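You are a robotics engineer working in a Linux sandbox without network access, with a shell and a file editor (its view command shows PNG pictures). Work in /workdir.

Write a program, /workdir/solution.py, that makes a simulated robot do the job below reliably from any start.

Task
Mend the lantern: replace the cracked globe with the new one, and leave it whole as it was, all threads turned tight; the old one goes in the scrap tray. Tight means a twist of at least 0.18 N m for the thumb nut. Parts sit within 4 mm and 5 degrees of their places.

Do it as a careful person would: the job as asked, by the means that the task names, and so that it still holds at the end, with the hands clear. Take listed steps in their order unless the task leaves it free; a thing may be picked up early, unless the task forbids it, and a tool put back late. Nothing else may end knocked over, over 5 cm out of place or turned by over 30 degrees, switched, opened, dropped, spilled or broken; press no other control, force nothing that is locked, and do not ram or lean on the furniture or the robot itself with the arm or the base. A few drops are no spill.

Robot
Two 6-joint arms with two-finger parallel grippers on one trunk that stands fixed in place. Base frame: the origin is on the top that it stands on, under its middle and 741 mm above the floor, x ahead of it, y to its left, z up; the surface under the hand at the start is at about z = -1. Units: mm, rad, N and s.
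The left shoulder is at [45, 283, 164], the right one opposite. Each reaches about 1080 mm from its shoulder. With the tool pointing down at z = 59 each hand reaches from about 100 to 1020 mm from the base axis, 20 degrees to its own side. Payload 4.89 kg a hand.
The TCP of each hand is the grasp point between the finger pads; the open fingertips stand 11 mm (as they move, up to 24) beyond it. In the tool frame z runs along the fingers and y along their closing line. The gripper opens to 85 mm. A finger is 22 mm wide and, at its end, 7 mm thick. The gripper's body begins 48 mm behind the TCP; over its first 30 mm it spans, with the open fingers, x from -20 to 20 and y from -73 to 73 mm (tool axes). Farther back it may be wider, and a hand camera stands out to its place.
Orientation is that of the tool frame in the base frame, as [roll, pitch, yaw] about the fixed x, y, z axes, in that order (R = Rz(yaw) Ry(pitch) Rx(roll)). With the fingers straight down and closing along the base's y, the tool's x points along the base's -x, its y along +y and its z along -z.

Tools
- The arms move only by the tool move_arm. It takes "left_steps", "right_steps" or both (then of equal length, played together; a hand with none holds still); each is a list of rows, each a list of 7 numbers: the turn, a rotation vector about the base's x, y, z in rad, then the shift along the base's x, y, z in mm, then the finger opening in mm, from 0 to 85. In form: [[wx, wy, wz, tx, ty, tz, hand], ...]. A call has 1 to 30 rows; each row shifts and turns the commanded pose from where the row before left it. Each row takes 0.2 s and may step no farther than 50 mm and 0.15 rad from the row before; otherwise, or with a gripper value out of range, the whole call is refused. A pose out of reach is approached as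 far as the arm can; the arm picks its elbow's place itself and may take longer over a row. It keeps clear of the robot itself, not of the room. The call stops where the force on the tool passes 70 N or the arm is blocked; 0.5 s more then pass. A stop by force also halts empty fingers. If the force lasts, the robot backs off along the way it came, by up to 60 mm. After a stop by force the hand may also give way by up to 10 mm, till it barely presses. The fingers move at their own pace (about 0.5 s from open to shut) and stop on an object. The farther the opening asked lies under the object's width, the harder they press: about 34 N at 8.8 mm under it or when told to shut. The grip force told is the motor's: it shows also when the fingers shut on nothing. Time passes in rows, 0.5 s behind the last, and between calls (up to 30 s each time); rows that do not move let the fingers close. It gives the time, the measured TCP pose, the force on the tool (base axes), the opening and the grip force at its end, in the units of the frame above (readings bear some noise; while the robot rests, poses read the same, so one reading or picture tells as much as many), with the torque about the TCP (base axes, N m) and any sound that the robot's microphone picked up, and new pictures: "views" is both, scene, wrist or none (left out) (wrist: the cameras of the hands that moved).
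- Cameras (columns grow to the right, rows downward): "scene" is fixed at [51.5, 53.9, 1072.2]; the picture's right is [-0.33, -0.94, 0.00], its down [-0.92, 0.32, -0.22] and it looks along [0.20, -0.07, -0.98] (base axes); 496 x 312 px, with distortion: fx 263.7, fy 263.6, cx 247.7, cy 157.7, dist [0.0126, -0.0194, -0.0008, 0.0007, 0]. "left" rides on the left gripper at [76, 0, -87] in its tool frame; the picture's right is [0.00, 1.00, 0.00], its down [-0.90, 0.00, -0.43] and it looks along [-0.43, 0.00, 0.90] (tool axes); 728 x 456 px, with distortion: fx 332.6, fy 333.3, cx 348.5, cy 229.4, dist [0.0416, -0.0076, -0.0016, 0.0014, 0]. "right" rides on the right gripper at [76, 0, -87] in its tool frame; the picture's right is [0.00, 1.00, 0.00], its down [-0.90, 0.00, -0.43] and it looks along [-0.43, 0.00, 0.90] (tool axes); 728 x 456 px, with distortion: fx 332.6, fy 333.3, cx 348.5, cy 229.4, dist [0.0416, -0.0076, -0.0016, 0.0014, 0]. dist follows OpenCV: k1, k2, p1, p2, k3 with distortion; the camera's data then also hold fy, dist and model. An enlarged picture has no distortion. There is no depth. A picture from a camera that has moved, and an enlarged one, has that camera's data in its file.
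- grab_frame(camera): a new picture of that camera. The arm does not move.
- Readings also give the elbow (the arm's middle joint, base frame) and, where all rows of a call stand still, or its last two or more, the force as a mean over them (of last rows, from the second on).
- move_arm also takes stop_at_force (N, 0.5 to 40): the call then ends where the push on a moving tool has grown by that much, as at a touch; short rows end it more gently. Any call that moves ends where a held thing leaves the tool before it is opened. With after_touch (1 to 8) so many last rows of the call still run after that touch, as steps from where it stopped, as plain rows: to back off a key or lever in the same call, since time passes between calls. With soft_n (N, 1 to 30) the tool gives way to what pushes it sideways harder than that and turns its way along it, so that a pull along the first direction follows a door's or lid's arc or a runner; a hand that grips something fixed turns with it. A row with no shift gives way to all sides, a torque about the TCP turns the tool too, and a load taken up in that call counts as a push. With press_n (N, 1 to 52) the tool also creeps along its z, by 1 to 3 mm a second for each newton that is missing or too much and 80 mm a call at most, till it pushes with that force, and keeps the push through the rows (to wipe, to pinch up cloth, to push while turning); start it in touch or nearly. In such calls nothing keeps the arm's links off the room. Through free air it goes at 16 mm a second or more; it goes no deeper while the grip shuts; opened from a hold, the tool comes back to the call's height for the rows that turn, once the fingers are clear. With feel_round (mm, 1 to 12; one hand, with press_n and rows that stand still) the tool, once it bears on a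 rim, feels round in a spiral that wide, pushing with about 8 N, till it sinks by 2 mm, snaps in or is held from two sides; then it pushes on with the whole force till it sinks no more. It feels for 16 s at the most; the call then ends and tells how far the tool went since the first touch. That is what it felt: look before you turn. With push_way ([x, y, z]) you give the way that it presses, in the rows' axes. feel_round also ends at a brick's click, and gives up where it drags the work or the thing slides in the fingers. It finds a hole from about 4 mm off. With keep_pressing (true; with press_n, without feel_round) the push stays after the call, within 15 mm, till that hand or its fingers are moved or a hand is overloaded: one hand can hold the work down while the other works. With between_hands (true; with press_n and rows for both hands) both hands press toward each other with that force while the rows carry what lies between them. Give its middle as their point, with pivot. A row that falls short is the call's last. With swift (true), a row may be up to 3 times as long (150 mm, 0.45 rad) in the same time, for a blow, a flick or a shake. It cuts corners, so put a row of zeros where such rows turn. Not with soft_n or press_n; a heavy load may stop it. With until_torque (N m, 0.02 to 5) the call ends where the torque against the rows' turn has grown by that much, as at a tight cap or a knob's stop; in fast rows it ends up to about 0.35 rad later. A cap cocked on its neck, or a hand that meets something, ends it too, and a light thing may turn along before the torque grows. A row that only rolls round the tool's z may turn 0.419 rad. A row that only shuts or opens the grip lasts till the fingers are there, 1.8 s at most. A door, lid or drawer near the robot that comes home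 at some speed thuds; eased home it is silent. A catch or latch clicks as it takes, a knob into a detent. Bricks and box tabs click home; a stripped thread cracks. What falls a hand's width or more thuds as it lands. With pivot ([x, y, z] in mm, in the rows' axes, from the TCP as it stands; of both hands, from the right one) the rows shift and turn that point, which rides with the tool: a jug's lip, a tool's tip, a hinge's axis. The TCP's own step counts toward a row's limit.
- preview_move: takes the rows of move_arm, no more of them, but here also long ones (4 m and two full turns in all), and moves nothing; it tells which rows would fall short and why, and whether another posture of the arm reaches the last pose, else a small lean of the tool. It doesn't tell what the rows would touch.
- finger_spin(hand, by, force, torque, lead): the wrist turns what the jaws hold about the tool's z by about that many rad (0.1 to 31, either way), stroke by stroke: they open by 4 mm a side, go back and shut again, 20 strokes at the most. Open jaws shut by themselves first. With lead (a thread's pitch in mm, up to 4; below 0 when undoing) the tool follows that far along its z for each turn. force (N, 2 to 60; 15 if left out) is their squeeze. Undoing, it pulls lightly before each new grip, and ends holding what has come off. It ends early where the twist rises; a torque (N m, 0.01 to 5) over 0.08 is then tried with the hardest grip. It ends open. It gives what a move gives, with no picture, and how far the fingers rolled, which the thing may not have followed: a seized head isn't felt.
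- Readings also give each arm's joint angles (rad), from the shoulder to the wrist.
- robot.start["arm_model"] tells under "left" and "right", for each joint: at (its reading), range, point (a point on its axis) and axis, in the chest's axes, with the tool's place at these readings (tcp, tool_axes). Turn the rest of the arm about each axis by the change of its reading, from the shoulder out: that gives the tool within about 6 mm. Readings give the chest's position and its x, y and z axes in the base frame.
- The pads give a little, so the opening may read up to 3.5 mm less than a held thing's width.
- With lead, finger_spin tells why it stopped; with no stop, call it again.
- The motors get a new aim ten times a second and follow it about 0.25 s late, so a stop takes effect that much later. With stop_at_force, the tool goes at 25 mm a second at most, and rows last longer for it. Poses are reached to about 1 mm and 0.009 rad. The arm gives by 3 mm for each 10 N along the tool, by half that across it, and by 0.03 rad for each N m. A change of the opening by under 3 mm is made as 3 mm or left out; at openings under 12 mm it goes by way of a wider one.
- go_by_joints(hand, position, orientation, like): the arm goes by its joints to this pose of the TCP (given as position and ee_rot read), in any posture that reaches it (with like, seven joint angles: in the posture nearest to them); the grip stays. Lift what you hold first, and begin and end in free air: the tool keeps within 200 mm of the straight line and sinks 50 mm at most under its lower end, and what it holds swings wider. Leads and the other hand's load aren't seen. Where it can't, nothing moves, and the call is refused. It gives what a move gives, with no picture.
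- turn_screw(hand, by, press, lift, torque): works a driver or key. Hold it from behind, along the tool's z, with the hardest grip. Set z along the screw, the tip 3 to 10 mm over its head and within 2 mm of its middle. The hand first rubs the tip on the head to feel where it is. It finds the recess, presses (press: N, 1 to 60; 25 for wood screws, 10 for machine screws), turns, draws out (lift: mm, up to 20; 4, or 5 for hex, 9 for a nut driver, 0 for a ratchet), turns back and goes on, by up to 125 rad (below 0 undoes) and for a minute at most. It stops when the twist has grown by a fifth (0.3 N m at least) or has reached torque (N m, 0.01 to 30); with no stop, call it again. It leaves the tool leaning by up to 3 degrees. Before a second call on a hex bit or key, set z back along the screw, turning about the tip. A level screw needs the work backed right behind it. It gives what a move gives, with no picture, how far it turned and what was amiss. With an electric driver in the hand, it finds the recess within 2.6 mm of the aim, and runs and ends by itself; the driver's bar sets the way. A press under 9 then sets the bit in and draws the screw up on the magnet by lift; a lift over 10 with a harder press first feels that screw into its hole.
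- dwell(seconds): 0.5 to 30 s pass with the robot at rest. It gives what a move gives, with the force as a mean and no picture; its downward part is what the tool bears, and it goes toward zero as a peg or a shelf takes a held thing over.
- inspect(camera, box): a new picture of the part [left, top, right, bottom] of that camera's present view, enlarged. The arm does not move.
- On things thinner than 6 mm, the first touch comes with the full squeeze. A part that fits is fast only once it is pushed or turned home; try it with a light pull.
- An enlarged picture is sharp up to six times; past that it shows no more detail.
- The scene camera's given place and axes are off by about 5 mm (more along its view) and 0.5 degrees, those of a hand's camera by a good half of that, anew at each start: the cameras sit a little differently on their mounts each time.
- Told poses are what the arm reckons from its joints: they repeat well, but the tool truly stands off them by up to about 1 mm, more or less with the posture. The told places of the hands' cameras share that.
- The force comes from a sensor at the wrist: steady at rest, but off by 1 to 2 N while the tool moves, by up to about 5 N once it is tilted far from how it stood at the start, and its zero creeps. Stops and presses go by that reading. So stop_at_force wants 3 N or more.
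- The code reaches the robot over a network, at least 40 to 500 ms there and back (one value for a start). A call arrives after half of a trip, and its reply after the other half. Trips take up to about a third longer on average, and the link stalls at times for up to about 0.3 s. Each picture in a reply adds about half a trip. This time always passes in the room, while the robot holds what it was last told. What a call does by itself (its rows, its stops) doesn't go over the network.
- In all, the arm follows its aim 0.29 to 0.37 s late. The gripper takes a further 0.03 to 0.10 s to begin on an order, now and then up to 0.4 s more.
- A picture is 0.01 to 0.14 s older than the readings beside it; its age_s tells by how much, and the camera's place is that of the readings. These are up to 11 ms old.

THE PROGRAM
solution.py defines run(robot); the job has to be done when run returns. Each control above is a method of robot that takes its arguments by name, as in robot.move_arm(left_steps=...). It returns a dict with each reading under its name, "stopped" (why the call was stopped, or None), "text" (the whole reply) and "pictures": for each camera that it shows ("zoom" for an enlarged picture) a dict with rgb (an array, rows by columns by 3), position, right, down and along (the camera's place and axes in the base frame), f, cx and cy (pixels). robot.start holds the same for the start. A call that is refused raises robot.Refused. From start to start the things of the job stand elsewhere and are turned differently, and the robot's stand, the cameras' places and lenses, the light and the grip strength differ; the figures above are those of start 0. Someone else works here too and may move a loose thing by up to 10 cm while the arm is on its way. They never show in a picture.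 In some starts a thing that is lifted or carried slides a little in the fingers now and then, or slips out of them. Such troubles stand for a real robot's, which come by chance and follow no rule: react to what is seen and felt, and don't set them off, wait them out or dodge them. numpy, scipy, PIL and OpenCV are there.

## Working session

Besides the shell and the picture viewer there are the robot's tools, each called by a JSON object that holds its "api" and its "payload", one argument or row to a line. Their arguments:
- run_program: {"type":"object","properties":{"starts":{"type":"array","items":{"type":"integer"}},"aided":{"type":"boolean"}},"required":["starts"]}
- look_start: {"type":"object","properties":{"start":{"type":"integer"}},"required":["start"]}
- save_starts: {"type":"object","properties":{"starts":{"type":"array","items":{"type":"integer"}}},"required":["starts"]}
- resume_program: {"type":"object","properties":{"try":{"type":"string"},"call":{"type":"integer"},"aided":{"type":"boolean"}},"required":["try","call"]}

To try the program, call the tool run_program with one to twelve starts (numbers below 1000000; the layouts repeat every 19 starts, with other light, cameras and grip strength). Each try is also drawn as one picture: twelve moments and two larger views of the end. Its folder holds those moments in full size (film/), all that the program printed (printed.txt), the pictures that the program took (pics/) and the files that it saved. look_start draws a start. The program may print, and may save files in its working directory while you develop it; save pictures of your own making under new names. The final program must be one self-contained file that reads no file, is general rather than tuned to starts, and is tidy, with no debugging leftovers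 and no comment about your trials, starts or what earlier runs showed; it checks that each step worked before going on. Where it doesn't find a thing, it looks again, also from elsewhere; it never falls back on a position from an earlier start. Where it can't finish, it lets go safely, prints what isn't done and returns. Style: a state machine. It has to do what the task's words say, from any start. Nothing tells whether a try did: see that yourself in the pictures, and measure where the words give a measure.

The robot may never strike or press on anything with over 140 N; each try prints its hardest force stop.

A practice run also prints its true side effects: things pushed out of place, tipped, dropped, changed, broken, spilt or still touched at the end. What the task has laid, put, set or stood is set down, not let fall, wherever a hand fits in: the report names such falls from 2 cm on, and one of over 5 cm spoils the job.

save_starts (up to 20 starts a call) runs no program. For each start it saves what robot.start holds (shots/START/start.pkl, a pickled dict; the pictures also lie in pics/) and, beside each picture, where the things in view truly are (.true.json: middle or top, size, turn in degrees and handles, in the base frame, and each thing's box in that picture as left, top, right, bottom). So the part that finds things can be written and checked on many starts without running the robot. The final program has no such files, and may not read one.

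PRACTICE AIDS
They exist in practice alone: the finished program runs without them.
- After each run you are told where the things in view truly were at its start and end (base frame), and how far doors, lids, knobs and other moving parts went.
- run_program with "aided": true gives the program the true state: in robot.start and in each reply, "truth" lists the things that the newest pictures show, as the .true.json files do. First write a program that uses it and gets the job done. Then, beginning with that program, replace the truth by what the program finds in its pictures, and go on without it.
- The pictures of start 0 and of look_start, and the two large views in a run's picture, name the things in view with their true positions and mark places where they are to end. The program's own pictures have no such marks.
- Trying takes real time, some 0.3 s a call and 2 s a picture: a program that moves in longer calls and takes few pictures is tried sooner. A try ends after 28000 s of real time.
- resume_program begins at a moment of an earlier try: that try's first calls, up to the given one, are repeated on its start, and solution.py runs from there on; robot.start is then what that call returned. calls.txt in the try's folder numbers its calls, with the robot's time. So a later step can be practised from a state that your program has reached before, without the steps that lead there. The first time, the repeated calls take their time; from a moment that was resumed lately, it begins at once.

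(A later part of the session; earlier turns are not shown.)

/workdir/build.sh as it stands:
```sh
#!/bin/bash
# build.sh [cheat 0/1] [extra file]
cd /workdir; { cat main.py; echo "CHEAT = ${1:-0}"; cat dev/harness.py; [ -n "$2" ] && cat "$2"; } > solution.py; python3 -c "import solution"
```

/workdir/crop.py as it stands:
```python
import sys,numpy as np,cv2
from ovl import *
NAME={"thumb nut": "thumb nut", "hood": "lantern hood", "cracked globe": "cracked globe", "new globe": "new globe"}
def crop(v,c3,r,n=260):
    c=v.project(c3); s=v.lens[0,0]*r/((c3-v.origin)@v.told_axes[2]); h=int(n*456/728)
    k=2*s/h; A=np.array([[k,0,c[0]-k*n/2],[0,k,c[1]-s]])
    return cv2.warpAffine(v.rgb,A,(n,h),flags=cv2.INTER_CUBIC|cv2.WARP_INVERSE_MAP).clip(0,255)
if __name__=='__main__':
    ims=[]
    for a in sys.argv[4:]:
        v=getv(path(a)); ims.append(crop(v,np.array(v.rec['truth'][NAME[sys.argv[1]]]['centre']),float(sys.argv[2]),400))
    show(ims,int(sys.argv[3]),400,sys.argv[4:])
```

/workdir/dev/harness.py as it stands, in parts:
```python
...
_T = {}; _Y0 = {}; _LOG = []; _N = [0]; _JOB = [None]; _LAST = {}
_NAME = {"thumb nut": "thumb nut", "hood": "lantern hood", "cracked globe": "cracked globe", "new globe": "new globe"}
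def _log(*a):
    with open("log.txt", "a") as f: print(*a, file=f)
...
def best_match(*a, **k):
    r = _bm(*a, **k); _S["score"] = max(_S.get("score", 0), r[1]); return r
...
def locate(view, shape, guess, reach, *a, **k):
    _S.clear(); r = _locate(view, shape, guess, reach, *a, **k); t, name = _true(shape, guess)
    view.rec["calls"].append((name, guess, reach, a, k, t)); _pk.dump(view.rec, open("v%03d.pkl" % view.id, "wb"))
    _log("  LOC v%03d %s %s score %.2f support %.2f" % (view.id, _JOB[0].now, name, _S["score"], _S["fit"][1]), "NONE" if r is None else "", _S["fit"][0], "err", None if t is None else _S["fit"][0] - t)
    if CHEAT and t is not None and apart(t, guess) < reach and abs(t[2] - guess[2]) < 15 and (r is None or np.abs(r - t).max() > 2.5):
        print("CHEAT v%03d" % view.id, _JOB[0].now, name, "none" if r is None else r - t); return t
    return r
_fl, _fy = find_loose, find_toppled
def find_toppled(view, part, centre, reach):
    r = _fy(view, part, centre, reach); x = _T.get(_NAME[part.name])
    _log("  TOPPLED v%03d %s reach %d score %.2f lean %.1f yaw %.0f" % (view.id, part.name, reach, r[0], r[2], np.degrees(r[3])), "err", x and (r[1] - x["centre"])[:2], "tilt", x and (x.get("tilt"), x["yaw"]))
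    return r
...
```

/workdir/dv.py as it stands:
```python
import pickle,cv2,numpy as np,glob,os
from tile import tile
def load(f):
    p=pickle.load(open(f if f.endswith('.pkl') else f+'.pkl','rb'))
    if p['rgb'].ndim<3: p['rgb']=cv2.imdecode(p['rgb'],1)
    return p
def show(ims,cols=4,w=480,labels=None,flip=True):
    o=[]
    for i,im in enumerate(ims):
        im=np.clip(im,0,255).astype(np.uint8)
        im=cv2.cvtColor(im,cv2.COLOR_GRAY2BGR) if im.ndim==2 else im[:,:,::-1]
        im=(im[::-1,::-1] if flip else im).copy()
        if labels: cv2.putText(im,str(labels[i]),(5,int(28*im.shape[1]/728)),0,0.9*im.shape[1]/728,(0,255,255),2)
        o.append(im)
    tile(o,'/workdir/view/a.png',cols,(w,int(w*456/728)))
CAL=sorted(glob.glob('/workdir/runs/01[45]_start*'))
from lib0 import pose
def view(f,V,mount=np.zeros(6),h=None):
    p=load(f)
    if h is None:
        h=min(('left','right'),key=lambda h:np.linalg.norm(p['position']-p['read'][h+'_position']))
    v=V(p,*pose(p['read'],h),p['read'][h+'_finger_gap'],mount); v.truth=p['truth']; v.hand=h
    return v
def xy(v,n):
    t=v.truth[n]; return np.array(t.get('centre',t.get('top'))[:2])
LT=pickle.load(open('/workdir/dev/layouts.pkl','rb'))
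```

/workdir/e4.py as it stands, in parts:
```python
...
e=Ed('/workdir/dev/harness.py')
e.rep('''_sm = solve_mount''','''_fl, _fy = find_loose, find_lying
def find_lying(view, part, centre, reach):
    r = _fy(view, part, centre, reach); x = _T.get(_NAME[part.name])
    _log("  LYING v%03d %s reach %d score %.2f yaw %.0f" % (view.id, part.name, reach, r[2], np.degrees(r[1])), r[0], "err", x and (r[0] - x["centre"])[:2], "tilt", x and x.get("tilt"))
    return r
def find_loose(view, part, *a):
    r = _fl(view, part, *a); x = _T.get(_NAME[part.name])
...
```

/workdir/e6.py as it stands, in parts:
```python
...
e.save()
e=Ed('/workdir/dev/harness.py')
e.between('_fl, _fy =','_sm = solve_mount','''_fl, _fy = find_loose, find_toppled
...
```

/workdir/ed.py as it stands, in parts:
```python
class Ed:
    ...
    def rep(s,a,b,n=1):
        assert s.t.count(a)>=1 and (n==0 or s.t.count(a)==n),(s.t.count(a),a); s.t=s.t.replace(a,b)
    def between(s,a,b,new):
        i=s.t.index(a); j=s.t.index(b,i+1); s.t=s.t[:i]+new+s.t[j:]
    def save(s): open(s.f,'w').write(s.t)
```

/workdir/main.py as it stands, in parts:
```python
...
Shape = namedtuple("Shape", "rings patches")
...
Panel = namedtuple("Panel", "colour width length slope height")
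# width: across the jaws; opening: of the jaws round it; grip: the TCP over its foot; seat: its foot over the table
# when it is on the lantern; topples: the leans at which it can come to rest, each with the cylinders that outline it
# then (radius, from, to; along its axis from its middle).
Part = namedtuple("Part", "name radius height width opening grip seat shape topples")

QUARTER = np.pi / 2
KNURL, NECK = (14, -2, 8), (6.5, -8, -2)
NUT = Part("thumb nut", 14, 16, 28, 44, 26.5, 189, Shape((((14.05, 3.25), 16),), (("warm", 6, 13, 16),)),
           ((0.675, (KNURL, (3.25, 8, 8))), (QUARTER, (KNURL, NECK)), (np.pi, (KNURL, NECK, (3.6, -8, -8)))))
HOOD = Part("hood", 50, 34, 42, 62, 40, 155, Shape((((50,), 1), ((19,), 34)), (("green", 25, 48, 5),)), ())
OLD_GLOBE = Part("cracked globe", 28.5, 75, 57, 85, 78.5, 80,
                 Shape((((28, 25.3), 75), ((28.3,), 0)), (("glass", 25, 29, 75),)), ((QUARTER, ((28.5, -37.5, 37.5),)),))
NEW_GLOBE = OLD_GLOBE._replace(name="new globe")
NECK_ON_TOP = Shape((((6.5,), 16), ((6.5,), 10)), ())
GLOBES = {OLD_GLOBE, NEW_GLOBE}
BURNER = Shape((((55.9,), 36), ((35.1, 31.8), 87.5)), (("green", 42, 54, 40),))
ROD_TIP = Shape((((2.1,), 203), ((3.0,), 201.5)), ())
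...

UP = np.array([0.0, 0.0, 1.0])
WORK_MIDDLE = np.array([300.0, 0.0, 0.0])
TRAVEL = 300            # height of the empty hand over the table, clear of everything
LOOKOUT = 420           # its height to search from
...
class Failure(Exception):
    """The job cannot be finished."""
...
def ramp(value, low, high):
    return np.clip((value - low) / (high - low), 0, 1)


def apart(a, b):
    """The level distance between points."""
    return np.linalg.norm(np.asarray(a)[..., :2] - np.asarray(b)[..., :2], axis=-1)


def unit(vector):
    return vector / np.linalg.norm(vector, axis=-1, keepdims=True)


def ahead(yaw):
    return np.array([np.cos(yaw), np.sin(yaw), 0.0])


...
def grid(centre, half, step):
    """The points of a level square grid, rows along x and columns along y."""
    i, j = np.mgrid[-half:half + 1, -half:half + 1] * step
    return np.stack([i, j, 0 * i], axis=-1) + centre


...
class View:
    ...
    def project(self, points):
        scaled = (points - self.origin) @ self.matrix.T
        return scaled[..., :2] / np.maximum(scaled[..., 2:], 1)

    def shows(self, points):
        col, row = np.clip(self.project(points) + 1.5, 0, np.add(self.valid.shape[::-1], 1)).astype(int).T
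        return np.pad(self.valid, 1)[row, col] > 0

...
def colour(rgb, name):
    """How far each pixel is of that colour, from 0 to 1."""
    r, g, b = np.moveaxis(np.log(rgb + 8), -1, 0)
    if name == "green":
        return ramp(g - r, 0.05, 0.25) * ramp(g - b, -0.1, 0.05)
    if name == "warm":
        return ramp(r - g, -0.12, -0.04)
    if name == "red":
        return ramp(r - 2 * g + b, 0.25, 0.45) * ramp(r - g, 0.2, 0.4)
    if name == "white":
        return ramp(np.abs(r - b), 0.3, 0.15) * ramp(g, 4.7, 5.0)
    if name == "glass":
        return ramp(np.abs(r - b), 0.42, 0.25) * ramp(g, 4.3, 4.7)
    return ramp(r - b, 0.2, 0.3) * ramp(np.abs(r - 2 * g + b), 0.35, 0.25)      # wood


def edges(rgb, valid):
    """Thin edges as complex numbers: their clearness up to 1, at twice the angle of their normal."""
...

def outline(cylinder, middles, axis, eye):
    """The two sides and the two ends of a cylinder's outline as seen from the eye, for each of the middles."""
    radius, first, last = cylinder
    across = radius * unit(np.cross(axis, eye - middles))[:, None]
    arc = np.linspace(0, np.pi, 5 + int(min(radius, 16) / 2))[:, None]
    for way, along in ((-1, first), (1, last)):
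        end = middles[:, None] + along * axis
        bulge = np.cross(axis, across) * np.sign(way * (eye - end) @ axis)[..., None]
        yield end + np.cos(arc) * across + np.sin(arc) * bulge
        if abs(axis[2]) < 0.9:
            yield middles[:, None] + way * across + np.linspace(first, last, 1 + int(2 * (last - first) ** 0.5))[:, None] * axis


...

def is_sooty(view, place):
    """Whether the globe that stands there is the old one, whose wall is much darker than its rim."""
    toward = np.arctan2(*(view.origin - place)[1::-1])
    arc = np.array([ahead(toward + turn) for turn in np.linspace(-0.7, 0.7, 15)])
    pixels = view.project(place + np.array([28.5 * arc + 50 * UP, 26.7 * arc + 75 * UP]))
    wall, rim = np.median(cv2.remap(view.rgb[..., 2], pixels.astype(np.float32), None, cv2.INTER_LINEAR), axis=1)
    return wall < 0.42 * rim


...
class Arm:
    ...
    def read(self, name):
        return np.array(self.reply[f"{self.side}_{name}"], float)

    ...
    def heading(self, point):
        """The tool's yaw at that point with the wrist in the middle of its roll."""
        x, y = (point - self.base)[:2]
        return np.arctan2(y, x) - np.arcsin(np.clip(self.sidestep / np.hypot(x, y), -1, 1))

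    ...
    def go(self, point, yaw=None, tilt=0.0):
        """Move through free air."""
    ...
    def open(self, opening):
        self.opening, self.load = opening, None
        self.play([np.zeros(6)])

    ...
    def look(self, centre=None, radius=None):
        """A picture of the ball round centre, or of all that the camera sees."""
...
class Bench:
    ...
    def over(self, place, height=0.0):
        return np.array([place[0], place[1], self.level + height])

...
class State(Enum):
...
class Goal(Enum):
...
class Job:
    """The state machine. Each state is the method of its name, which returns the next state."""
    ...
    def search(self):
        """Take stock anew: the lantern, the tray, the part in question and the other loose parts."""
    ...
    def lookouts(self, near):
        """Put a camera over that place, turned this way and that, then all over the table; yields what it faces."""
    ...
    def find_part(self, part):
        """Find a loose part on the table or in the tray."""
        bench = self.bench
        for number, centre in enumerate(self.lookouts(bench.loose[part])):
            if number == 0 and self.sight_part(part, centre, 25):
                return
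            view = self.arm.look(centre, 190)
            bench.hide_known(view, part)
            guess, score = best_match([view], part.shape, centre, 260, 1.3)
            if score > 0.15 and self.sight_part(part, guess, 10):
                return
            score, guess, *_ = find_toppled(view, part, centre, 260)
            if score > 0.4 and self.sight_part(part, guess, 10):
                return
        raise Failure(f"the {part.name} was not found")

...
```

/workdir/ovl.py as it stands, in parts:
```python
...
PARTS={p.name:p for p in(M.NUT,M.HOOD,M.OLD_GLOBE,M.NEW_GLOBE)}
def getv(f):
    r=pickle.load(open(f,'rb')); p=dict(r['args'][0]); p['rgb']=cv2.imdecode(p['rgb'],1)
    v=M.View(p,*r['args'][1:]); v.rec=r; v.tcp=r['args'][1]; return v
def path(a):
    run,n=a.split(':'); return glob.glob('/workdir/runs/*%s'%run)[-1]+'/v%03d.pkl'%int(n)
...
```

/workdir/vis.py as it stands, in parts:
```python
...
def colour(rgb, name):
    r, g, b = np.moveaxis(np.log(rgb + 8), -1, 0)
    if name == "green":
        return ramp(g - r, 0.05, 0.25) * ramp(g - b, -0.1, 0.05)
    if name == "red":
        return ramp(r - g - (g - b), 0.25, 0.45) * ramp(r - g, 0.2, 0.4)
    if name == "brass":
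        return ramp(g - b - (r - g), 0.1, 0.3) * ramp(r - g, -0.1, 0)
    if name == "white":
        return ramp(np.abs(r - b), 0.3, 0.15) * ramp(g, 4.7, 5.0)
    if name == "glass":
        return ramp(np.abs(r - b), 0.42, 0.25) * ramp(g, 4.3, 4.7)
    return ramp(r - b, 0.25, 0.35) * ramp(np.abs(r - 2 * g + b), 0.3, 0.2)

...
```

```bash
cd /workdir && cat > t6.py <<'EOF'
import sys,numpy as np,cv2
from crop import *
ims=[]
for a in sys.argv[1:]:
    v=getv(path(a)); c=np.array(v.rec['truth']['thumb nut']['centre'])
    im=crop(v,c,26,300); r,g,b=np.moveaxis(np.log(im+8),-1,0)
    ims+= [im,(r-b)*170]
show(ims,8,300,[a for a in sys.argv[1:] for _ in (0,1)])
EOF
python3 - <<'EOF' > /tmp/l.txt
import glob,re
for d in sorted(glob.glob('/workdir/runs/018*')):
    m=re.search(r'LOC v(\d+) let_go thumb nut score',open(d+'/log.txt').read())
    if m: print(d.split('/')[-1]+':'+m.group(1))
EOF
python3 t6.py 020_start39:31 020_start39:32 020_start39:57 020_start41:31 020_start41:33 020_start41:60 020_start7:43 020_start7:131 $(cat /tmp/l.txt)
```

```text
(no output)
```

View /workdir/view/a.png

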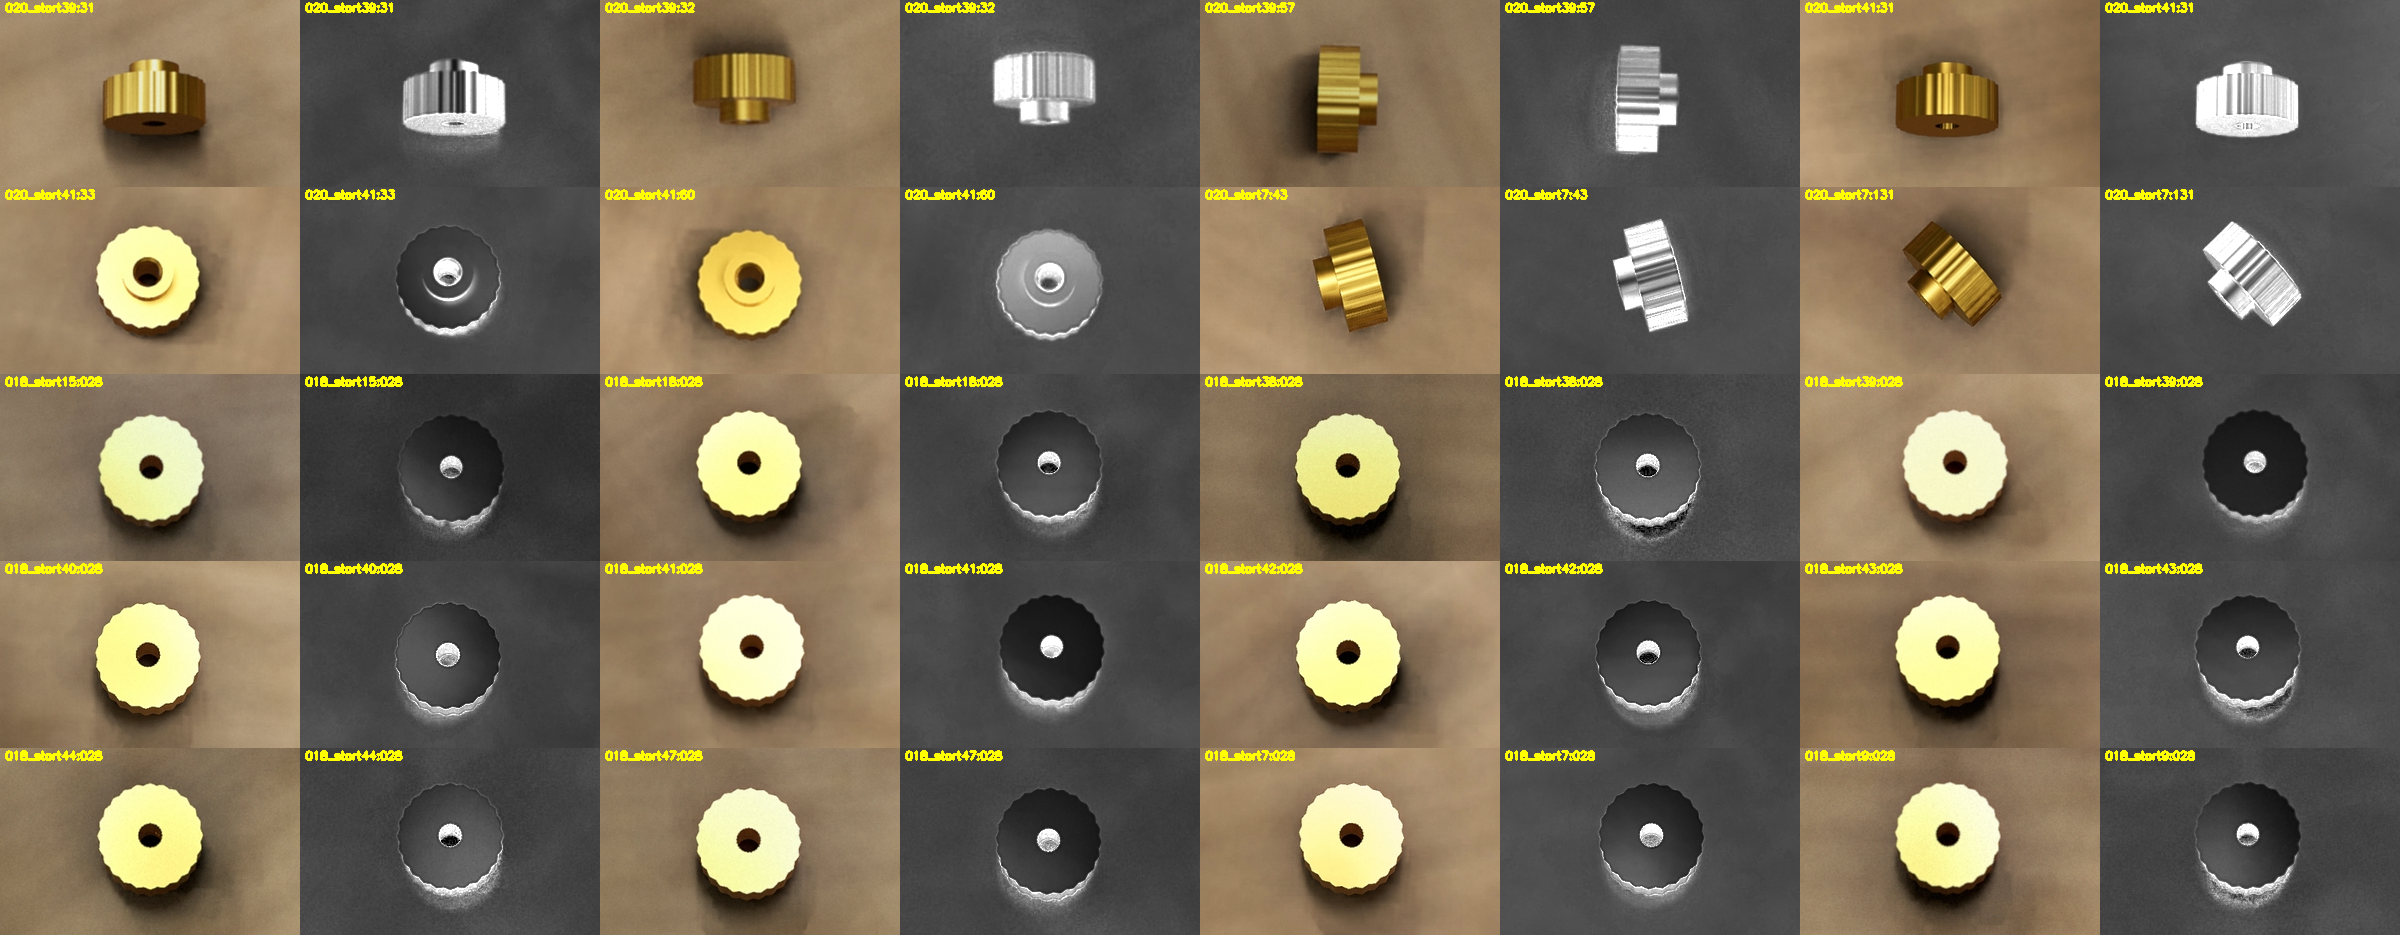

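```bash
cd /workdir && cat > dev/lean.py <<'EOF'
# make the nut lean on purpose, then take pictures
_dec = Job.decide; _fl2 = find_loose; _F = {"on": False, "turned": False}
def find_loose(view, part, *a):
    r = _fl2(view, part, *a)
    if _F["turned"]: raise Failure("pictures")
    if _F["on"] and r: return r[0], 0.675, 0.5
    return r
_tu = Job.turn_up
def _tu2(self): _F["turned"] = True; return _tu(self)
Job.turn_up = _tu2
def _dec2(self):
    if NUT in self.bench.loose:
        _F["on"] = True; self.part, self.goal = NUT, Goal.TABLE; return State.APPROACH
    return _dec(self)
Job.decide = _dec2
def _gu(self, failure):
    print(failure); a = self.arm; p = self.bench.loose[NUT]
    for roll in (0, -1.2, -2.4, 1.2, 2.4):
        a.go(self.bench.over(p, TRAVEL), a.heading(p) + roll); v = a.look(p + 8 * UP, 74); print(v.id, _T["thumb nut"])
    for c, _ in zip(self.lookouts(p), range(2)): print(a.look(c, 190).id, a.look(c, 44).id)
Job.give_up = _gu
EOF
./build.sh 0 dev/lean.py && echo built
```

```text
built
```

{"api": "run_program", "payload": {
  "starts": [39,41,38],
  "aided": true
}}

```text
start 39: the program ran to its end; ended at 423 s after 272 calls; force stops 0; side effects: none; picture: runs/021_start39/film.png
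truly, at the start (base frame, mm): hire lantern middle [394.0, -97.0, 92.0], turned -143.0 degrees; new globe middle [169.0, -38.0, 28.0], turned -151.0 degrees; lantern hood middle [394.0, -97.0, 163.0], turned -143.0 degrees; thumb nut middle [394.0, -97.0, 188.0], turned -143.0 degrees; cracked globe middle [394.0, -97.0, 108.0], turned -143.0 degrees; scrap tray inside top [319.0, 242.0, -5.0], turned -95.0 degrees; lantern leaflet middle [658.0, 25.0, 123.0], turned -84.0 degrees; scrap tray middle [319.0, 242.0, 6.0], turned -95.0 degrees
truly, at the end (base frame, mm): hire lantern middle [394.0, -97.0, 92.0], turned -142.0 degrees; new globe middle [169.0, -38.0, 28.0], turned -151.0 degrees; lantern hood middle [394.0, -97.0, 163.0], turned -142.0 degrees; thumb nut middle [393.0, -178.0, -1.0], turned -129.0 degrees; cracked globe middle [394.0, -97.0, 108.0], turned -142.0 degrees; scrap tray inside top [319.0, 242.0, -5.0], turned -95.0 degrees
Setback: the fingers did not get hold of the thumb nut.
No hand gets at the thumb nut where it seems to be.
No hand gets at the thumb nut where it seems to be.
No hand gets at the thumb nut where it seems to be.
No hand gets at the thumb nut where it seems to be.
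No hand gets at the thumb nut where it seems to be.
No hand gets at the thumb nut where it seems to be.
No hand gets at the thumb nut where it seems to be.
the step 'approach' keeps failing
73 {'name': 'thumb nut', 'centre': [393.0, -178.0, -1.0], 'size': [28.0, 28.0, 16.0], 'yaw': -129.0, 'tilt': 0, 'foot_top_z': [-9.0, 7.0]}
74 {'name': 'thumb nut', 'centre': [393.0, -178.0, -1.0], 'size': [28.0, 28.0, 16.0], 'yaw': -129.0, 'tilt': 0, 'foot_top_z': [-9.0, 7.0]}
75 {'name': 'thumb nut', 'centre': [393.0, -178.0, -1.0], 'size': [28.0, 28.0, 16.0], 'yaw': -129.0, 'tilt': 0, 'foot_top_z': [-9.0, 7.0]}
76 {'name': 'thumb nut', 'centre': [393.0, -178.0, -1.0], 'size': [28.0, 28.0, 16.0], 'yaw': -129.0, 'tilt': 0, 'foot_top_z': [-9.0, 7.0]}
77 {'name': 'thumb nut', 'centre': [393.0, -178.0, -1.0], 'size': [28.0, 28.0, 16.0], 'yaw': -129.0, 'tilt': 0, 'foot_top_z': [-9.0, 7.0]}
78 79
80 81

start 41: the program ran to its end; ended at 323 s after 194 calls; force stops 0; side effects: none; picture: runs/021_start41/film.png
truly, at the start (base frame, mm): hire lantern middle [165.0, -57.0, 96.0], turned -112.0 degrees; new globe middle [360.0, -10.0, 32.0], turned 65.0 degrees; lantern hood middle [165.0, -57.0, 166.0], turned -112.0 degrees; thumb nut middle [165.0, -57.0, 191.0], turned -112.0 degrees; cracked globe middle [165.0, -57.0, 112.0], turned -112.0 degrees; scrap tray inside top [313.0, 241.0, -2.0], turned -98.0 degrees; lantern leaflet middle [624.0, 72.0, 127.0], turned -109.0 degrees
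truly, at the end (base frame, mm): hire lantern middle [163.0, -59.0, 96.0], turned -107.0 degrees; new globe middle [360.0, -10.0, 32.0], turned 65.0 degrees; lantern hood middle [163.0, -59.0, 166.0], turned -107.0 degrees; thumb nut middle [312.0, -156.0, 2.0], turned -116.0 degrees; cracked globe middle [163.0, -59.0, 112.0], turned -107.0 degrees; scrap tray inside top [313.0, 241.0, -2.0], turned -98.0 degrees
Setback: the fingers did not get hold of the thumb nut.
pictures
40 {'name': 'thumb nut', 'centre': [312.0, -156.0, 2.0], 'size': [28.0, 28.0, 16.0], 'yaw': -116.0, 'tilt': 0, 'foot_top_z': [-6.0, 10.0]}
41 {'name': 'thumb nut', 'centre': [312.0, -156.0, 2.0], 'size': [28.0, 28.0, 16.0], 'yaw': -116.0, 'tilt': 0, 'foot_top_z': [-6.0, 10.0]}
42 {'name': 'thumb nut', 'centre': [312.0, -156.0, 2.0], 'size': [28.0, 28.0, 16.0], 'yaw': -116.0, 'tilt': 0, 'foot_top_z': [-6.0, 10.0]}
43 {'name': 'thumb nut', 'centre': [312.0, -156.0, 2.0], 'size': [28.0, 28.0, 16.0], 'yaw': -116.0, 'tilt': 0, 'foot_top_z': [-6.0, 10.0]}
44 {'name': 'thumb nut', 'centre': [312.0, -156.0, 2.0], 'size': [28.0, 28.0, 16.0], 'yaw': -116.0, 'tilt': 0, 'foot_top_z': [-6.0, 10.0]}
45 46
47 48

start 38: the program ran to its end; ended at 266 s after 169 calls; force stops 0; side effects: none; picture: runs/021_start38/film.png
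truly, at the start (base frame, mm): hire lantern middle [175.0, 16.0, 92.0], turned -162.0 degrees; new globe middle [149.0, -140.0, 28.0], turned -3.0 degrees; lantern hood middle [175.0, 16.0, 162.0], turned -162.0 degrees; thumb nut middle [175.0, 16.0, 187.0], turned -162.0 degrees; scrap tray inside top [302.0, 171.0, -6.0], turned -101.0 degrees; lantern leaflet middle [559.0, -100.0, 123.0], turned -106.0 degrees
truly, at the end (base frame, mm): hire lantern middle [172.0, 11.0, 92.0], turned -152.0 degrees; new globe middle [149.0, -140.0, 28.0], turned -3.0 degrees; lantern hood middle [172.0, 10.0, 162.0], turned -152.0 degrees; thumb nut middle [341.0, -51.0, -2.0], turned -119.0 degrees; cracked globe middle [173.0, 10.0, 108.0], turned -152.0 degrees; scrap tray inside top [302.0, 171.0, -6.0], turned -101.0 degrees; lantern leaflet middle [559.0, -100.0, 123.0], turned -106.0 degrees
pictures
32 {'name': 'thumb nut', 'centre': [341.0, -51.0, -2.0], 'size': [28.0, 28.0, 16.0], 'yaw': -119.0, 'tilt': 0, 'foot_top_z': [-10.0, 6.0]}
33 {'name': 'thumb nut', 'centre': [341.0, -51.0, -2.0], 'size': [28.0, 28.0, 16.0], 'yaw': -119.0, 'tilt': 0, 'foot_top_z': [-10.0, 6.0]}
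34 {'name': 'thumb nut', 'centre': [341.0, -51.0, -2.0], 'size': [28.0, 28.0, 16.0], 'yaw': -119.0, 'tilt': 0, 'foot_top_z': [-10.0, 6.0]}
35 {'name': 'thumb nut', 'centre': [341.0, -51.0, -2.0], 'size': [28.0, 28.0, 16.0], 'yaw': -119.0, 'tilt': 0, 'foot_top_z': [-10.0, 6.0]}
36 {'name': 'thumb nut', 'centre': [341.0, -51.0, -2.0], 'size': [28.0, 28.0, 16.0], 'yaw': -119.0, 'tilt': 0, 'foot_top_z': [-10.0, 6.0]}
37 38
39 40
```

```bash
cd /workdir && sed -n '/STATE let_go/,$p' runs/021_start38/log.txt | cut -c1-170 | head -50; echo; sed -n '/STATE let_go/,$p' runs/021_start39/log.txt | cut -c1-170 | head -70
```

```text
STATE let_go thumb nut TABLE right #122 188s
    #123 190s r 1  [334.9, -55.2, 16.6] j-2.40 F [-0.1, 0.0, 0.7] T 0.01 g 44.5 0.0  
    #124 192s r 10  [334.0, -55.7, 290.8] j-2.40 F [-0.5, 0.1, 0.4] T -0.05 g 44.5 0.1  
  LOC v028 let_go thumb nut score 0.78 support 1.00  [337.3 -55.6  -9.5] err [ 1.3 -0.6  0.5]
STATE approach thumb nut TABLE right #125 192s
    #127 194s r 2  [337.1, -55.4, 290.3] j-2.40 F [-0.6, 0.0, 0.3] T -0.03 g 85.0 0.0  
  LOC v029 approach thumb nut score 0.84 support 1.00  [337.6 -55.4  -9.5] err [ 1.6 -0.4  0.5]
STATE approach thumb nut TABLE right #128 194s
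    #131 200s r 21  [337.3, -55.4, 290.6] j0.12 F [-0.1, 0.3, -0.1] T -0.02 g 85.0 0.1  
  LOC v030 approach thumb nut score 0.87 support 1.00  [336.2 -55.5  -9.5] err [ 0.2 -0.5  0.5]
STATE grasp thumb nut TABLE right #132 200s
    #133 201s r 5  [343.7, -51.4, 290.3] j0.09 F [-1.8, 0.4, 1.1] T 0.05 g 44.1 0.0  
    #134 203s r 6  [343.1, -51.4, 106.3] j0.09 F [-1.8, 0.4, 0.9] T 0.06 g 44.1 0.1  
    #135 209s r 18 {'stop_at_force': 6} [343.4, -51.0, 20.0] j0.09 F [-1.6, 0.4, 1.3] T 0.08 g 44.1 0.2  
    #136 210s r 2  [343.5, -51.0, 20.2] j0.09 F [-1.5, 0.3, 1.0] T 0.06 g 44.1 0.1  
    #137 212s r 1  [343.3, -51.2, 21.2] j0.09 F [-1.6, 0.6, 1.1] T 0.07 g 27.7 34.6  
STATE lift thumb nut TABLE right #137 212s
    #138 213s r 3 {'stop_at_force': 7} [343.9, -51.2, 36.7] j0.09 F [-1.9, 0.6, -0.2] T 0.05 g 27.7 34.8  
    #139 215s r 8  [342.9, -51.6, 250.2] j0.09 F [-1.7, 1.0, 0.2] T 0.06 g 27.7 34.2  
STATE turn_up thumb nut TABLE right #139 215s
STATE carry thumb nut TABLE right #139 215s
    #141 218s r 7  [329.7, -58.0, 250.8] j0.15 F [0.5, 0.1, -0.7] T -0.02 g 27.7 35.0  
STATE set_down thumb nut TABLE right #141 218s
    #142 219s r 6  [330.0, -58.0, 109.6] j0.15 F [0.6, 0.0, 0.0] T 0.01 g 27.7 34.6  
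    #143 225s r 18 {'stop_at_force': 4} [330.0, -58.1, 23.9] j0.15 F [1.1, 0.9, 1.0] T -0.01 g 27.7 34.5 d): the force on the tool changed by as mu 
STATE let_go thumb nut TABLE right #143 225s
   MOVED thumb nut [336. -54.   1.] [341. -51.  -2.] 0
    #144 226s r 1  [329.9, -58.1, 23.8] j0.15 F [1.2, -0.1, 0.4] T 0.02 g 44.5 0.1  
    #145 229s r 9  [329.2, -58.6, 290.4] j0.15 F [0.6, 0.1, -0.3] T -0.01 g 44.5 0.0  
    #147 230s r 4  [335.6, -55.0, 290.6] j0.13 F [-0.4, -0.1, 0.8] T -0.03 g 44.5 0.0  
  LOC v031 let_go thumb nut score 0.85 support 1.00  [341.8 -51.5  -9.5] err [ 0.8 -0.5  0.5]
  EXC Failure('pictures')
    #149 232s r 2  [335.5, -55.0, 290.5] j0.00 F [-0.9, 0.1, 0.4] T -0.03 g 44.5 0.1  
    #151 235s r 11  [335.0, -54.6, 290.3] j1.20 F [-0.6, 0.2, 0.0] T -0.02 g 44.5 0.0  
    #153 238s r 11  [335.1, -54.5, 290.1] j2.40 F [-0.2, -0.1, 0.2] T -0.03 g 44.5 0.1  
    #155 245s r 29  [335.0, -55.0, 290.2] j-1.20 F [-0.8, 0.6, 0.4] T -0.02 g 44.5 0.1  
    #157 248s r 11  [335.1, -54.8, 290.1] j-2.40 F [0.0, 0.4, 0.1] T -0.01 g 44.5 0.0  
    #160 253s r 20  [334.8, -55.0, 410.3] j0.00 F [-0.7, 0.4, 0.7] T -0.04 g 44.5 0.0  
    #164 257s r 18  [334.9, -54.9, 410.1] j2.10 F [-0.5, 0.2, 0.3] T -0.03 g 44.5 0.0  
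   MOVED cracked globe [175.  16. 108.] [173.  10. 108.] 0
    #168 264s r 30  [334.7, -54.7, 410.2] j-1.72 F [-0.7, 0.3, 0.2] T -0.02 g 44.5 0.0  
    #169 266s r 4  [334.7, -54.6, 410.2] j-2.10 F [-0.2, 0.2, 0.7] T -0.02 g 44.5 0.0  
YAW0 {'hire lantern': -162.0, 'new globe': -3.0, 'lantern hood': -162.0, 'thumb nut': -162.0, 'scrap tray inside': -101.0, 'lantern leaflet': -106.0, 'cracked globe': -16
END [('hire lantern', [172.0, 11.0, 92.0], 0, -152.0), ('new globe', [149.0, -140.0, 28.0], 0, -3.0), ('lantern hood', [172.0, 10.0, 162.0], 0, -152.0), ('thumb nut', [34

STATE let_go thumb nut TABLE right #120 212s
    #121 214s r 1  [440.7, -265.5, 18.4] j-2.40 F [0.2, 0.4, 0.6] T 0.02 g 44.0 0.0  
    #122 217s r 10  [441.0, -264.8, 291.6] j-2.40 F [-0.5, 0.2, -0.3] T -0.01 g 44.0 0.0  
  LOC v028 let_go thumb nut score 0.88 support 1.00  [ 440.8 -264.6   -8.6] err [0.8 0.4 0.4]
STATE approach thumb nut TABLE right #123 217s
    #125 219s r 2  [441.0, -264.8, 291.2] j-2.40 F [-0.3, 0.1, -0.1] T -0.02 g 85.3 0.0  
  LOC v029 approach thumb nut score 0.86 support 1.00  [ 440.8 -264.6   -8.6] err [0.8 0.4 0.4]
STATE approach thumb nut TABLE right #126 219s
    #129 225s r 17  [440.6, -264.5, 291.1] j-0.44 F [0.2, -0.5, -0.1] T -0.02 g 85.3 0.1  
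  LOC v030 approach thumb nut score 0.80 support 1.00  [ 440.5 -264.5   -8.6] err [0.5 0.5 0.4]
STATE grasp thumb nut TABLE right #130 225s
    #131 227s r 5  [448.4, -260.7, 291.5] j-0.33 F [0.7, 1.3, 0.8] T 0.02 g 44.0 0.2  
    #132 229s r 6  [448.0, -260.6, 106.3] j-0.33 F [-0.1, 0.7, 0.7] T 0.02 g 44.0 0.1  
   MOVED thumb nut [ 440. -265.   -1.] [ 393. -178.   -1.] 0
    #133 235s r 18 {'stop_at_force': 6} [447.7, -260.2, 21.7] j-0.33 F [0.1, -0.2, 0.4] T -0.05 g 44.0 0.1  
    #134 237s r 1  [447.7, -260.2, 21.7] j-0.33 F [0.4, -0.3, 0.4] T -0.06 g 0.0 26.6  
    #135 238s r 1  [447.7, -260.2, 21.6] j-0.33 F [0.4, 0.0, 0.2] T -0.06 g 44.3 0.1  
  EXC Setback('the fingers did not get hold of the thumb nut')
STATE recover thumb nut TABLE right #135 238s
    #136 239s r 1  [447.7, -260.2, 21.6] j-0.33 F [0.3, -0.1, 0.4] T -0.06 g 44.3 0.0  
    #137 242s r 9  [448.0, -261.0, 291.7] j-0.33 F [1.1, 0.8, 0.1] T -0.04 g 44.3 0.1  
    #138 244s r 1  [448.1, -261.0, 291.4] j-0.33 F [1.2, 0.9, 0.2] T -0.03 g 85.3 0.2  
STATE search thumb nut TABLE right #138 244s
  LOST ('thumb nut', [393.0, -178.0, -1.0], 0)
    #140 246s r 6  [394.4, -97.0, 412.0] j0.01 F [0.3, 0.0, 0.0] T -0.04 g 85.3 0.1  
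  LOC v032 search lantern score 0.77 support 1.00  [394.4 -96.7  -8.7] err [0.4 0.3 0.8]
  LOC v032 search rod score 0.60 support 0.86  [394.6 -96.9  -8.6] err [0.6 0.1 0.9]
    #144 250s r 9  [320.2, 242.3, 411.7] j0.00 F [-0.6, 0.1, -0.6] T -0.01 g 85.3 0.1  
    #147 253s r 9  [167.8, -38.2, 411.5] j-0.00 F [-0.6, 0.9, -0.6] T 0.0 g 85.3 0.0  
  LOC v034 search new globe score 0.77 support 1.00  [170.1 -37.2  -8.6] err [1.1 0.8 0.9]
    #150 257s r 9  [441.1, -264.6, 411.7] j-0.01 F [-0.5, 0.3, -0.1] T -0.02 g 85.3 0.1  
  LOC v035 search thumb nut score 0.12 support 0.11 NONE [ 433.6 -278.8   -8.6] err [  40.6 -100.8    0.4]
  TOPPLED v035 thumb nut reach 25 score 0.11 lean 0.7 yaw 90 err [  36.7 -110.2] tilt (0, -129.0)
  LOC v037 search thumb nut score 0.87 support 1.00  [ 393.  -176.5   -8.6] err [0.  1.5 0.4]
STATE approach thumb nut TABLE right #153 257s
    #154 261s r 9  [215.1, -309.7, 660.3] j-0.13 F [0.7, -0.1, 0.0] T -0.02 g 85.3 0.1  
STATE search thumb nut TABLE left #154 261s
  LOST ('thumb nut', [393.0, -178.0, -1.0], 0)
    #156 265s l 13  [394.3, -97.8, 412.0] j0.00 F [0.1, -0.1, -0.1] T 0.0 g 85.3 0.1  
  LOC v039 search lantern score 0.73 support 1.00  [395.5 -96.3  -8.7] err [1.5 0.7 0.8]
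  LOC v039 search rod score 0.44 support 0.76  [395.4 -96.4  -8.6] err [1.4 0.6 0.9]
    #160 269s l 9  [319.9, 241.8, 412.2] j0.00 F [0.4, -0.1, 0.2] T 0.0 g 85.3 0.1  
    #163 273s l 9  [170.3, -37.7, 412.0] j0.01 F [0.0, 0.5, 0.4] T 0.01 g 85.3 0.1  
  LOC v041 search new globe score 0.72 support 1.00  [171.  -36.9  -8.6] err [2.  1.1 0.9]
    #166 276s l 7  [393.4, -176.1, 411.7] j0.00 F [0.2, 0.3, 0.0] T 0.01 g 85.3 0.1  
  LOC v042 search thumb nut score 0.68 support 1.00  [ 394.3 -176.2   -8.6] err [1.3 1.8 0.4]
STATE approach thumb nut TABLE left #167 276s
    #168 280s l 14  [215.2, 309.3, 660.5] j-0.14 F [1.3, -0.2, 0.2] T -0.02 g 85.3 0.1  
STATE search thumb nut TABLE right #168 280s
  LOST ('thumb nut', [393.0, -178.0, -1.0], 0)
    #170 283s r 10  [395.0, -96.4, 412.0] j0.00 F [-0.7, 0.0, -0.1] T 0.0 g 85.3 0.1  
  LOC v044 search lantern score 0.73 support 1.00  [394.4 -96.8  -8.7] err [0.4 0.2 0.8]
  LOC v044 search rod score 0.54 support 0.82  [394.6 -96.9  -8.6] err [0.6 0.1 0.9]
    #174 287s r 9  [321.4, 244.6, 411.6] j0.00 F [0.8, 0.5, -0.1] T -0.01 g 85.3 0.0  
    #177 290s r 9  [170.6, -36.6, 412.1] j0.00 F [0.0, 0.9, -0.4] T 0.0 g 85.3 0.1  
  LOC v046 search new globe score 0.74 support 1.00  [170.  -37.2  -8.6] err [1.  0.8 0.9]
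    #180 294s r 7  [393.4, -176.1, 411.7] j-0.00 F [0.2, 1.3, 0.3] T -0.01 g 85.3 0.2  
  LOC v047 search thumb nut score 0.73 support 1.00  [ 393.  -176.8   -8.6] err [-0.   1.2  0.4]
STATE approach thumb nut TABLE right #181 294s
    #182 297s r 9  [214.6, -308.5, 660.9] j-0.14 F [0.1, -0.1, -0.1] T -0.02 g 85.3 0.0  
STATE search thumb nut TABLE left #182 297s
  LOST ('thumb nut', [393.0, -178.0, -1.0], 0)
    #184 301s l 13  [394.6, -97.9, 411.6] j0.01 F [0.2, 0.5, 0.9] T 0.0 g 85.3 0.1  
  LOC v049 search lantern score 0.81 support 1.00  [395.3 -96.1  -8.7] err [1.3 0.9 0.8]
  LOC v049 search rod score 0.53 support 0.90  [395.4 -96.4  -8.6] err [1.4 0.6 0.9]
    #188 305s l 9  [320.1, 241.6, 411.4] j0.00 F [0.8, -0.2, -0.8] T 0.0 g 85.3 0.0  
    #191 308s l 9  [170.0, -37.5, 412.5] j0.00 F [0.4, 0.6, 0.7] T 0.0 g 85.3 0.0  
  LOC v051 search new globe score 0.74 support 1.00  [170.8 -36.8  -8.6] err [1.8 1.2 0.9]
    #194 311s l 7  [393.6, -176.9, 410.4] j0.00 F [0.5, -0.7, 0.9] T 0.0 g 85.3 0.1  
  LOC v052 search thumb nut score 0.63 support 0.99  [ 394.6 -176.6   -8.6] err [1.6 1.4 0.4]
```

```bash
cd /workdir && cat > e8.py <<'EOF'
from ed import Ed
e=Ed()
e.between("# width: across the jaws;", "GLOBES = ", '''# width: across the jaws; opening: of the jaws round it; grip: the TCP over its foot; seat: its foot over the table
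# when it is on the lantern; barrels: its cylinders if it can lie on its side (radius, from, to; from its middle).
Part = namedtuple("Part", "name radius height width opening grip seat shape barrels")

NUT = Part("thumb nut", 14, 16, 28, 44, 26.5, 189,
           Shape((((14.05, 3.25), 16),), (("warm", 6, 13, 16),)), ((14, -2, 8), (6.5, -8, -2)))
HOOD = Part("hood", 50, 34, 42, 62, 40, 155,
            Shape((((50,), 1), ((19,), 34)), (("green", 25, 48, 5),)), ())
OLD_GLOBE = Part("cracked globe", 28.5, 75, 57, 85, 78.5, 80,
                 Shape((((28, 25.3), 75), ((28.3,), 0)), (("glass", 25, 29, 75),)), ((28.5, -37.5, 37.5),))
NEW_GLOBE = OLD_GLOBE._replace(name="new globe")
''')
e.rep("BURNER = Shape(", "NECK_ON_TOP = Shape((((6.5,), 16), ((6.5,), 10)), ())\nBURNER = Shape(")
e.rep("UP = np.array([0.0, 0.0, 1.0])\n", "UP = np.array([0.0, 0.0, 1.0])\nQUARTER = np.pi / 2\n")
e.rep('''    if name == "red":''', '''    if name == "brass":
        return np.maximum(ramp(r - b, 0.7, 1.0) * ramp(g - b, 0.35, 0.55), ramp(g, 5.3, 5.45) * ramp(g - b, 0.05, 0.15))
    if name == "red":''')
e.between("def outline(cylinder", "def is_sooty", '''def outline(barrel, middles, axis, eye):
    """The two ends and the two sides of a cylinder's outline as seen from the eye, for each of the middles."""
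    radius, first, last = barrel
    across = radius * unit(np.cross(axis, eye - middles))[:, None]
    arc = np.linspace(0, np.pi, 5 + int(min(radius, 16) / 2))[:, None]
    side = np.linspace(first, last, 1 + int(2 * (last - first) ** 0.5))[:, None] * axis
    for way, along in ((-1, first), (1, last)):
        end = middles[:, None] + along * axis
        bulge = np.cross(axis, across) * np.sign(way * (eye - end) @ axis)[..., None]
        yield end + np.cos(arc) * across + np.sin(arc) * bulge
        yield middles[:, None] + way * across + side


def outline_match(view, rgb, barrels, middles, yaws, tolerance):
    """How well the outlines of lying cylinders fit, from 0 to about 1, for each yaw at each of the middles."""
    scale = min(1.5 * np.linalg.norm(middles.mean(axis=0) - view.origin) / view.lens[0, 0] / tolerance, 1)
    field = edges(*(cv2.resize(image, None, None, scale, scale, cv2.INTER_AREA) for image in (rgb, view.valid)))
    field = np.pad(3.5 * gaussian_filter(field, 1.5), 1)

    def along(line):
        pixels = (view.project(line) + 0.5) * scale
        col, row = np.clip((pixels[:, 1:] + pixels[:, :-1]) / 2 + 1, 0, np.subtract(field.shape[::-1], 1)).astype(int).T
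        run, fall = np.diff(pixels, axis=1).T
        return (field[row, col] * np.exp(2j * np.arctan2(fall, run))).real

    def lines(yaw):
        return [line for barrel in barrels for line in outline(barrel, middles, ahead(yaw), view.origin)]

    return np.array([np.vstack([along(line) for line in lines(yaw)]).mean(axis=0) for yaw in yaws])


def find_lying(view, part, centre, reach):
    """The likeliest way that the part lies on its side within reach of centre: the score, place and yaw of its top."""
    if not part.barrels:
        return 0.0, centre, 0.0
    rgb = np.dstack([100 + 100 * colour(view.rgb, "brass")] * 3) if part is NUT else view.rgb
    middle, yaw, span, step, swing = centre + part.radius * UP, 0.0, reach, part.radius / 7, np.pi
    for count in (37, 11, 11):
        middles = grid(middle, int(span / step), step).reshape(-1, 3)
        middles = middles[view.shows(middles) | (apart(middles, middle) < step)]
        yaws = yaw + np.linspace(-swing, swing, count)
        scores = outline_match(view, rgb, part.barrels, middles, yaws, max(step / 2, 0.2 + 0.03 * part.radius))
        i, j = np.unravel_index(scores.argmax(), scores.shape)
        middle, yaw, span, step, swing = middles[j], yaws[i], 1.5 * step, step / 2.5, 2.5 * swing / count
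    return scores.max(), middle - part.radius * UP, yaw


def find_loose(view, part, guess, reach):
    """The place, lean and yaw of a loose part near the guess, or None."""
    place = locate(view, part.shape, guess, reach, least=0.5)
    if place is None:
        score, place, yaw = find_lying(view, part, guess, reach)
        return (place, QUARTER, yaw) if score > 0.56 else None
    if part is NUT:
        flipped, score = best_match([view], NECK_ON_TOP, place, 2, 0.5)
        if score > 0.22:
            return flipped, np.pi, 0.0
    return place, 0.0, 0.0


''')
e.rep("score, guess, *_ = find_toppled(view, part, centre, 260)", "score, guess, _ = find_lying(view, part, centre, 260)")
e.save()
h=Ed('dev/harness.py')
h.between("_fl, _fy = find_loose", "def find_loose(view, part, *a)", '''_fl, _fy = find_loose, find_lying
def find_lying(view, part, centre, reach):
    r = _fy(view, part, centre, reach); x = _T.get(_NAME[part.name])
    _log("  TOPPLED v%03d %s reach %d score %.2f yaw %.0f" % (view.id, part.name, reach, r[0], np.degrees(r[2])), "err", x and (r[1] - x["centre"])[:2], "tilt", x and (x.get("tilt"), x["yaw"]))
    return r
''')
h.save()
EOF
cat ed.py; python3 e8.py && cat > t5.py <<'EOF'
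import sys,time,re,numpy as np
from ovl import *
np.set_printoptions(precision=1,suppress=True)
name=sys.argv[2] if len(sys.argv)>2 else 'thumb nut'; part=PARTS[name]
up=[];n=0
for d in sorted(glob.glob('runs/%s*'%sys.argv[1])):
  L=open(d+'/log.txt').read(); seen=set()
  for m in re.finditer(r'LOC v(\d+) (approach|let_go|search|inspect) %s score ([\d.]+)'%name,L):
    v=getv(d+'/v%s.pkl'%m.group(1)); x=v.rec['truth'][name]; t=np.array(x['centre']); c=v.rec['calls'][0]
    if c[1][2]>50: continue
    inv=M.apart(t,c[1])<c[2]+2; tilt=x['tilt'] if inv else -1
    k=(tilt,*np.round(v.origin/40))
    if k in seen: continue
    seen.add(k)
    t0=time.time(); f=M.find_loose(v,part,c[1],c[2]); dt=time.time()-t0
    if tilt==0 and f and f[1]==0: up.append(float(m.group(3))); continue
    b=M.find_lying(v,part,c[1],c[2])
    print(d[5:],m.group(1),'tilt',tilt,'up',m.group(3),'ly %.2f'%b[0],f and (int(np.degrees(f[1])),(f[0]-t)[:2],'%.0f'%((np.degrees(b[2])-x['yaw'])%360)),'%.1fs'%dt)
print('upright',len(up),np.sort(up)[:5].round(2).tolist())
EOF
python3 t5.py "02[01]"
```

```text
class Ed:
    def __init__(s,f='/workdir/main.py'): s.f=f; s.t=open(f).read()
    def rep(s,a,b,n=1):
        assert s.t.count(a)>=1 and (n==0 or s.t.count(a)==n),(s.t.count(a),a); s.t=s.t.replace(a,b)
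    def between(s,a,b,new):
        i=s.t.index(a); j=s.t.index(b,i+1); s.t=s.t[:i]+new+s.t[j:]
    def save(s): open(s.f,'w').write(s.t)
020_start39 031 tilt 90 up 0.37 ly 0.50 None 0.2s
020_start39 032 tilt 90 up 0.35 ly 0.52 None 0.5s
020_start39 037 tilt 90 up 0.35 ly 0.53 None 0.2s
020_start39 038 tilt 90 up 0.37 ly 0.43 None 0.5s
020_start39 057 tilt 90 up 0.33 ly 0.31 None 0.1s
020_start39 060 tilt 90 up 0.34 ly 0.50 None 0.1s
020_start39 072 tilt -1 up 0.19 ly 0.00 None 0.1s
020_start39 160 tilt 90 up 0.42 ly 0.58 (90, array([0.6, 1.1]), '90') 0.2s
020_start39 169 tilt 90 up 0.35 ly 0.50 None 0.5s
020_start41 031 tilt 90 up 0.36 ly 0.51 None 0.2s
020_start41 032 tilt 90 up 0.38 ly 0.48 None 0.5s
020_start41 033 tilt 180 up 0.84 ly 0.42 (180, array([-0.4, -0.7]), '63') 0.0s
020_start41 060 tilt 180 up 0.93 ly 0.33 (180, array([0.1, 1.5]), '81') 0.0s
020_start41 068 tilt -1 up 0.05 ly 0.11 None 0.2s
020_start41 070 tilt 180 up 0.78 ly 0.42 (180, array([-1.9,  0.3]), '19') 0.0s
020_start41 071 tilt 180 up 0.94 ly 0.33 (180, array([ 1.3, -0.7]), '226') 0.0s
020_start41 088 tilt 180 up 0.95 ly 0.39 (180, array([-0.7, -0. ]), '273') 0.0s
020_start41 089 tilt 180 up 0.92 ly 0.37 (180, array([-0.8, -0.3]), '235') 0.0s
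020_start41 096 tilt 180 up 0.96 ly 0.35 (180, array([-1.3,  0.3]), '217') 0.0s
020_start7 037 tilt 90 up 0.38 ly 0.48 None 0.2s
020_start7 038 tilt 90 up 0.34 ly 0.54 None 0.5s
020_start7 043 tilt 90 up 0.39 ly 0.47 None 0.2s
020_start7 045 tilt -1 up 0.24 ly 0.12 None 0.1s
020_start7 048 tilt 90 up 0.39 ly 0.53 None 0.1s
020_start7 051 tilt 90 up 0.34 ly 0.43 None 0.1s
020_start7 119 tilt -1 up 0.16 ly 0.00 None 0.1s
020_start7 123 tilt 90 up 0.41 ly 0.51 None 0.2s
020_start7 125 tilt 90 up 0.39 ly 0.45 None 0.2s
020_start7 126 tilt 90 up 0.35 ly 0.52 None 0.5s
020_start7 131 tilt 90 up 0.36 ly 0.51 None 0.2s
020_start7 134 tilt 90 up 0.44 ly 0.39 None 0.5s
020_start7 139 tilt 90 up 0.43 ly 0.56 None 0.2s
020_start7 142 tilt 90 up 0.42 ly 0.46 None 0.5s
020_start7 149 tilt 178 up 0.94 ly 0.33 (180, array([ 1. , -0.6]), '162') 0.0s
020_start7 192 tilt 178 up 0.94 ly 0.31 (180, array([ 0. , -0.3]), '258') 0.0s
021_start39 035 tilt -1 up 0.12 ly 0.00 None 0.2s
021_start41 035 tilt -1 up 0.12 ly 0.00 None 0.2s
upright 22 [0.68, 0.73, 0.76, 0.78, 0.8]
```

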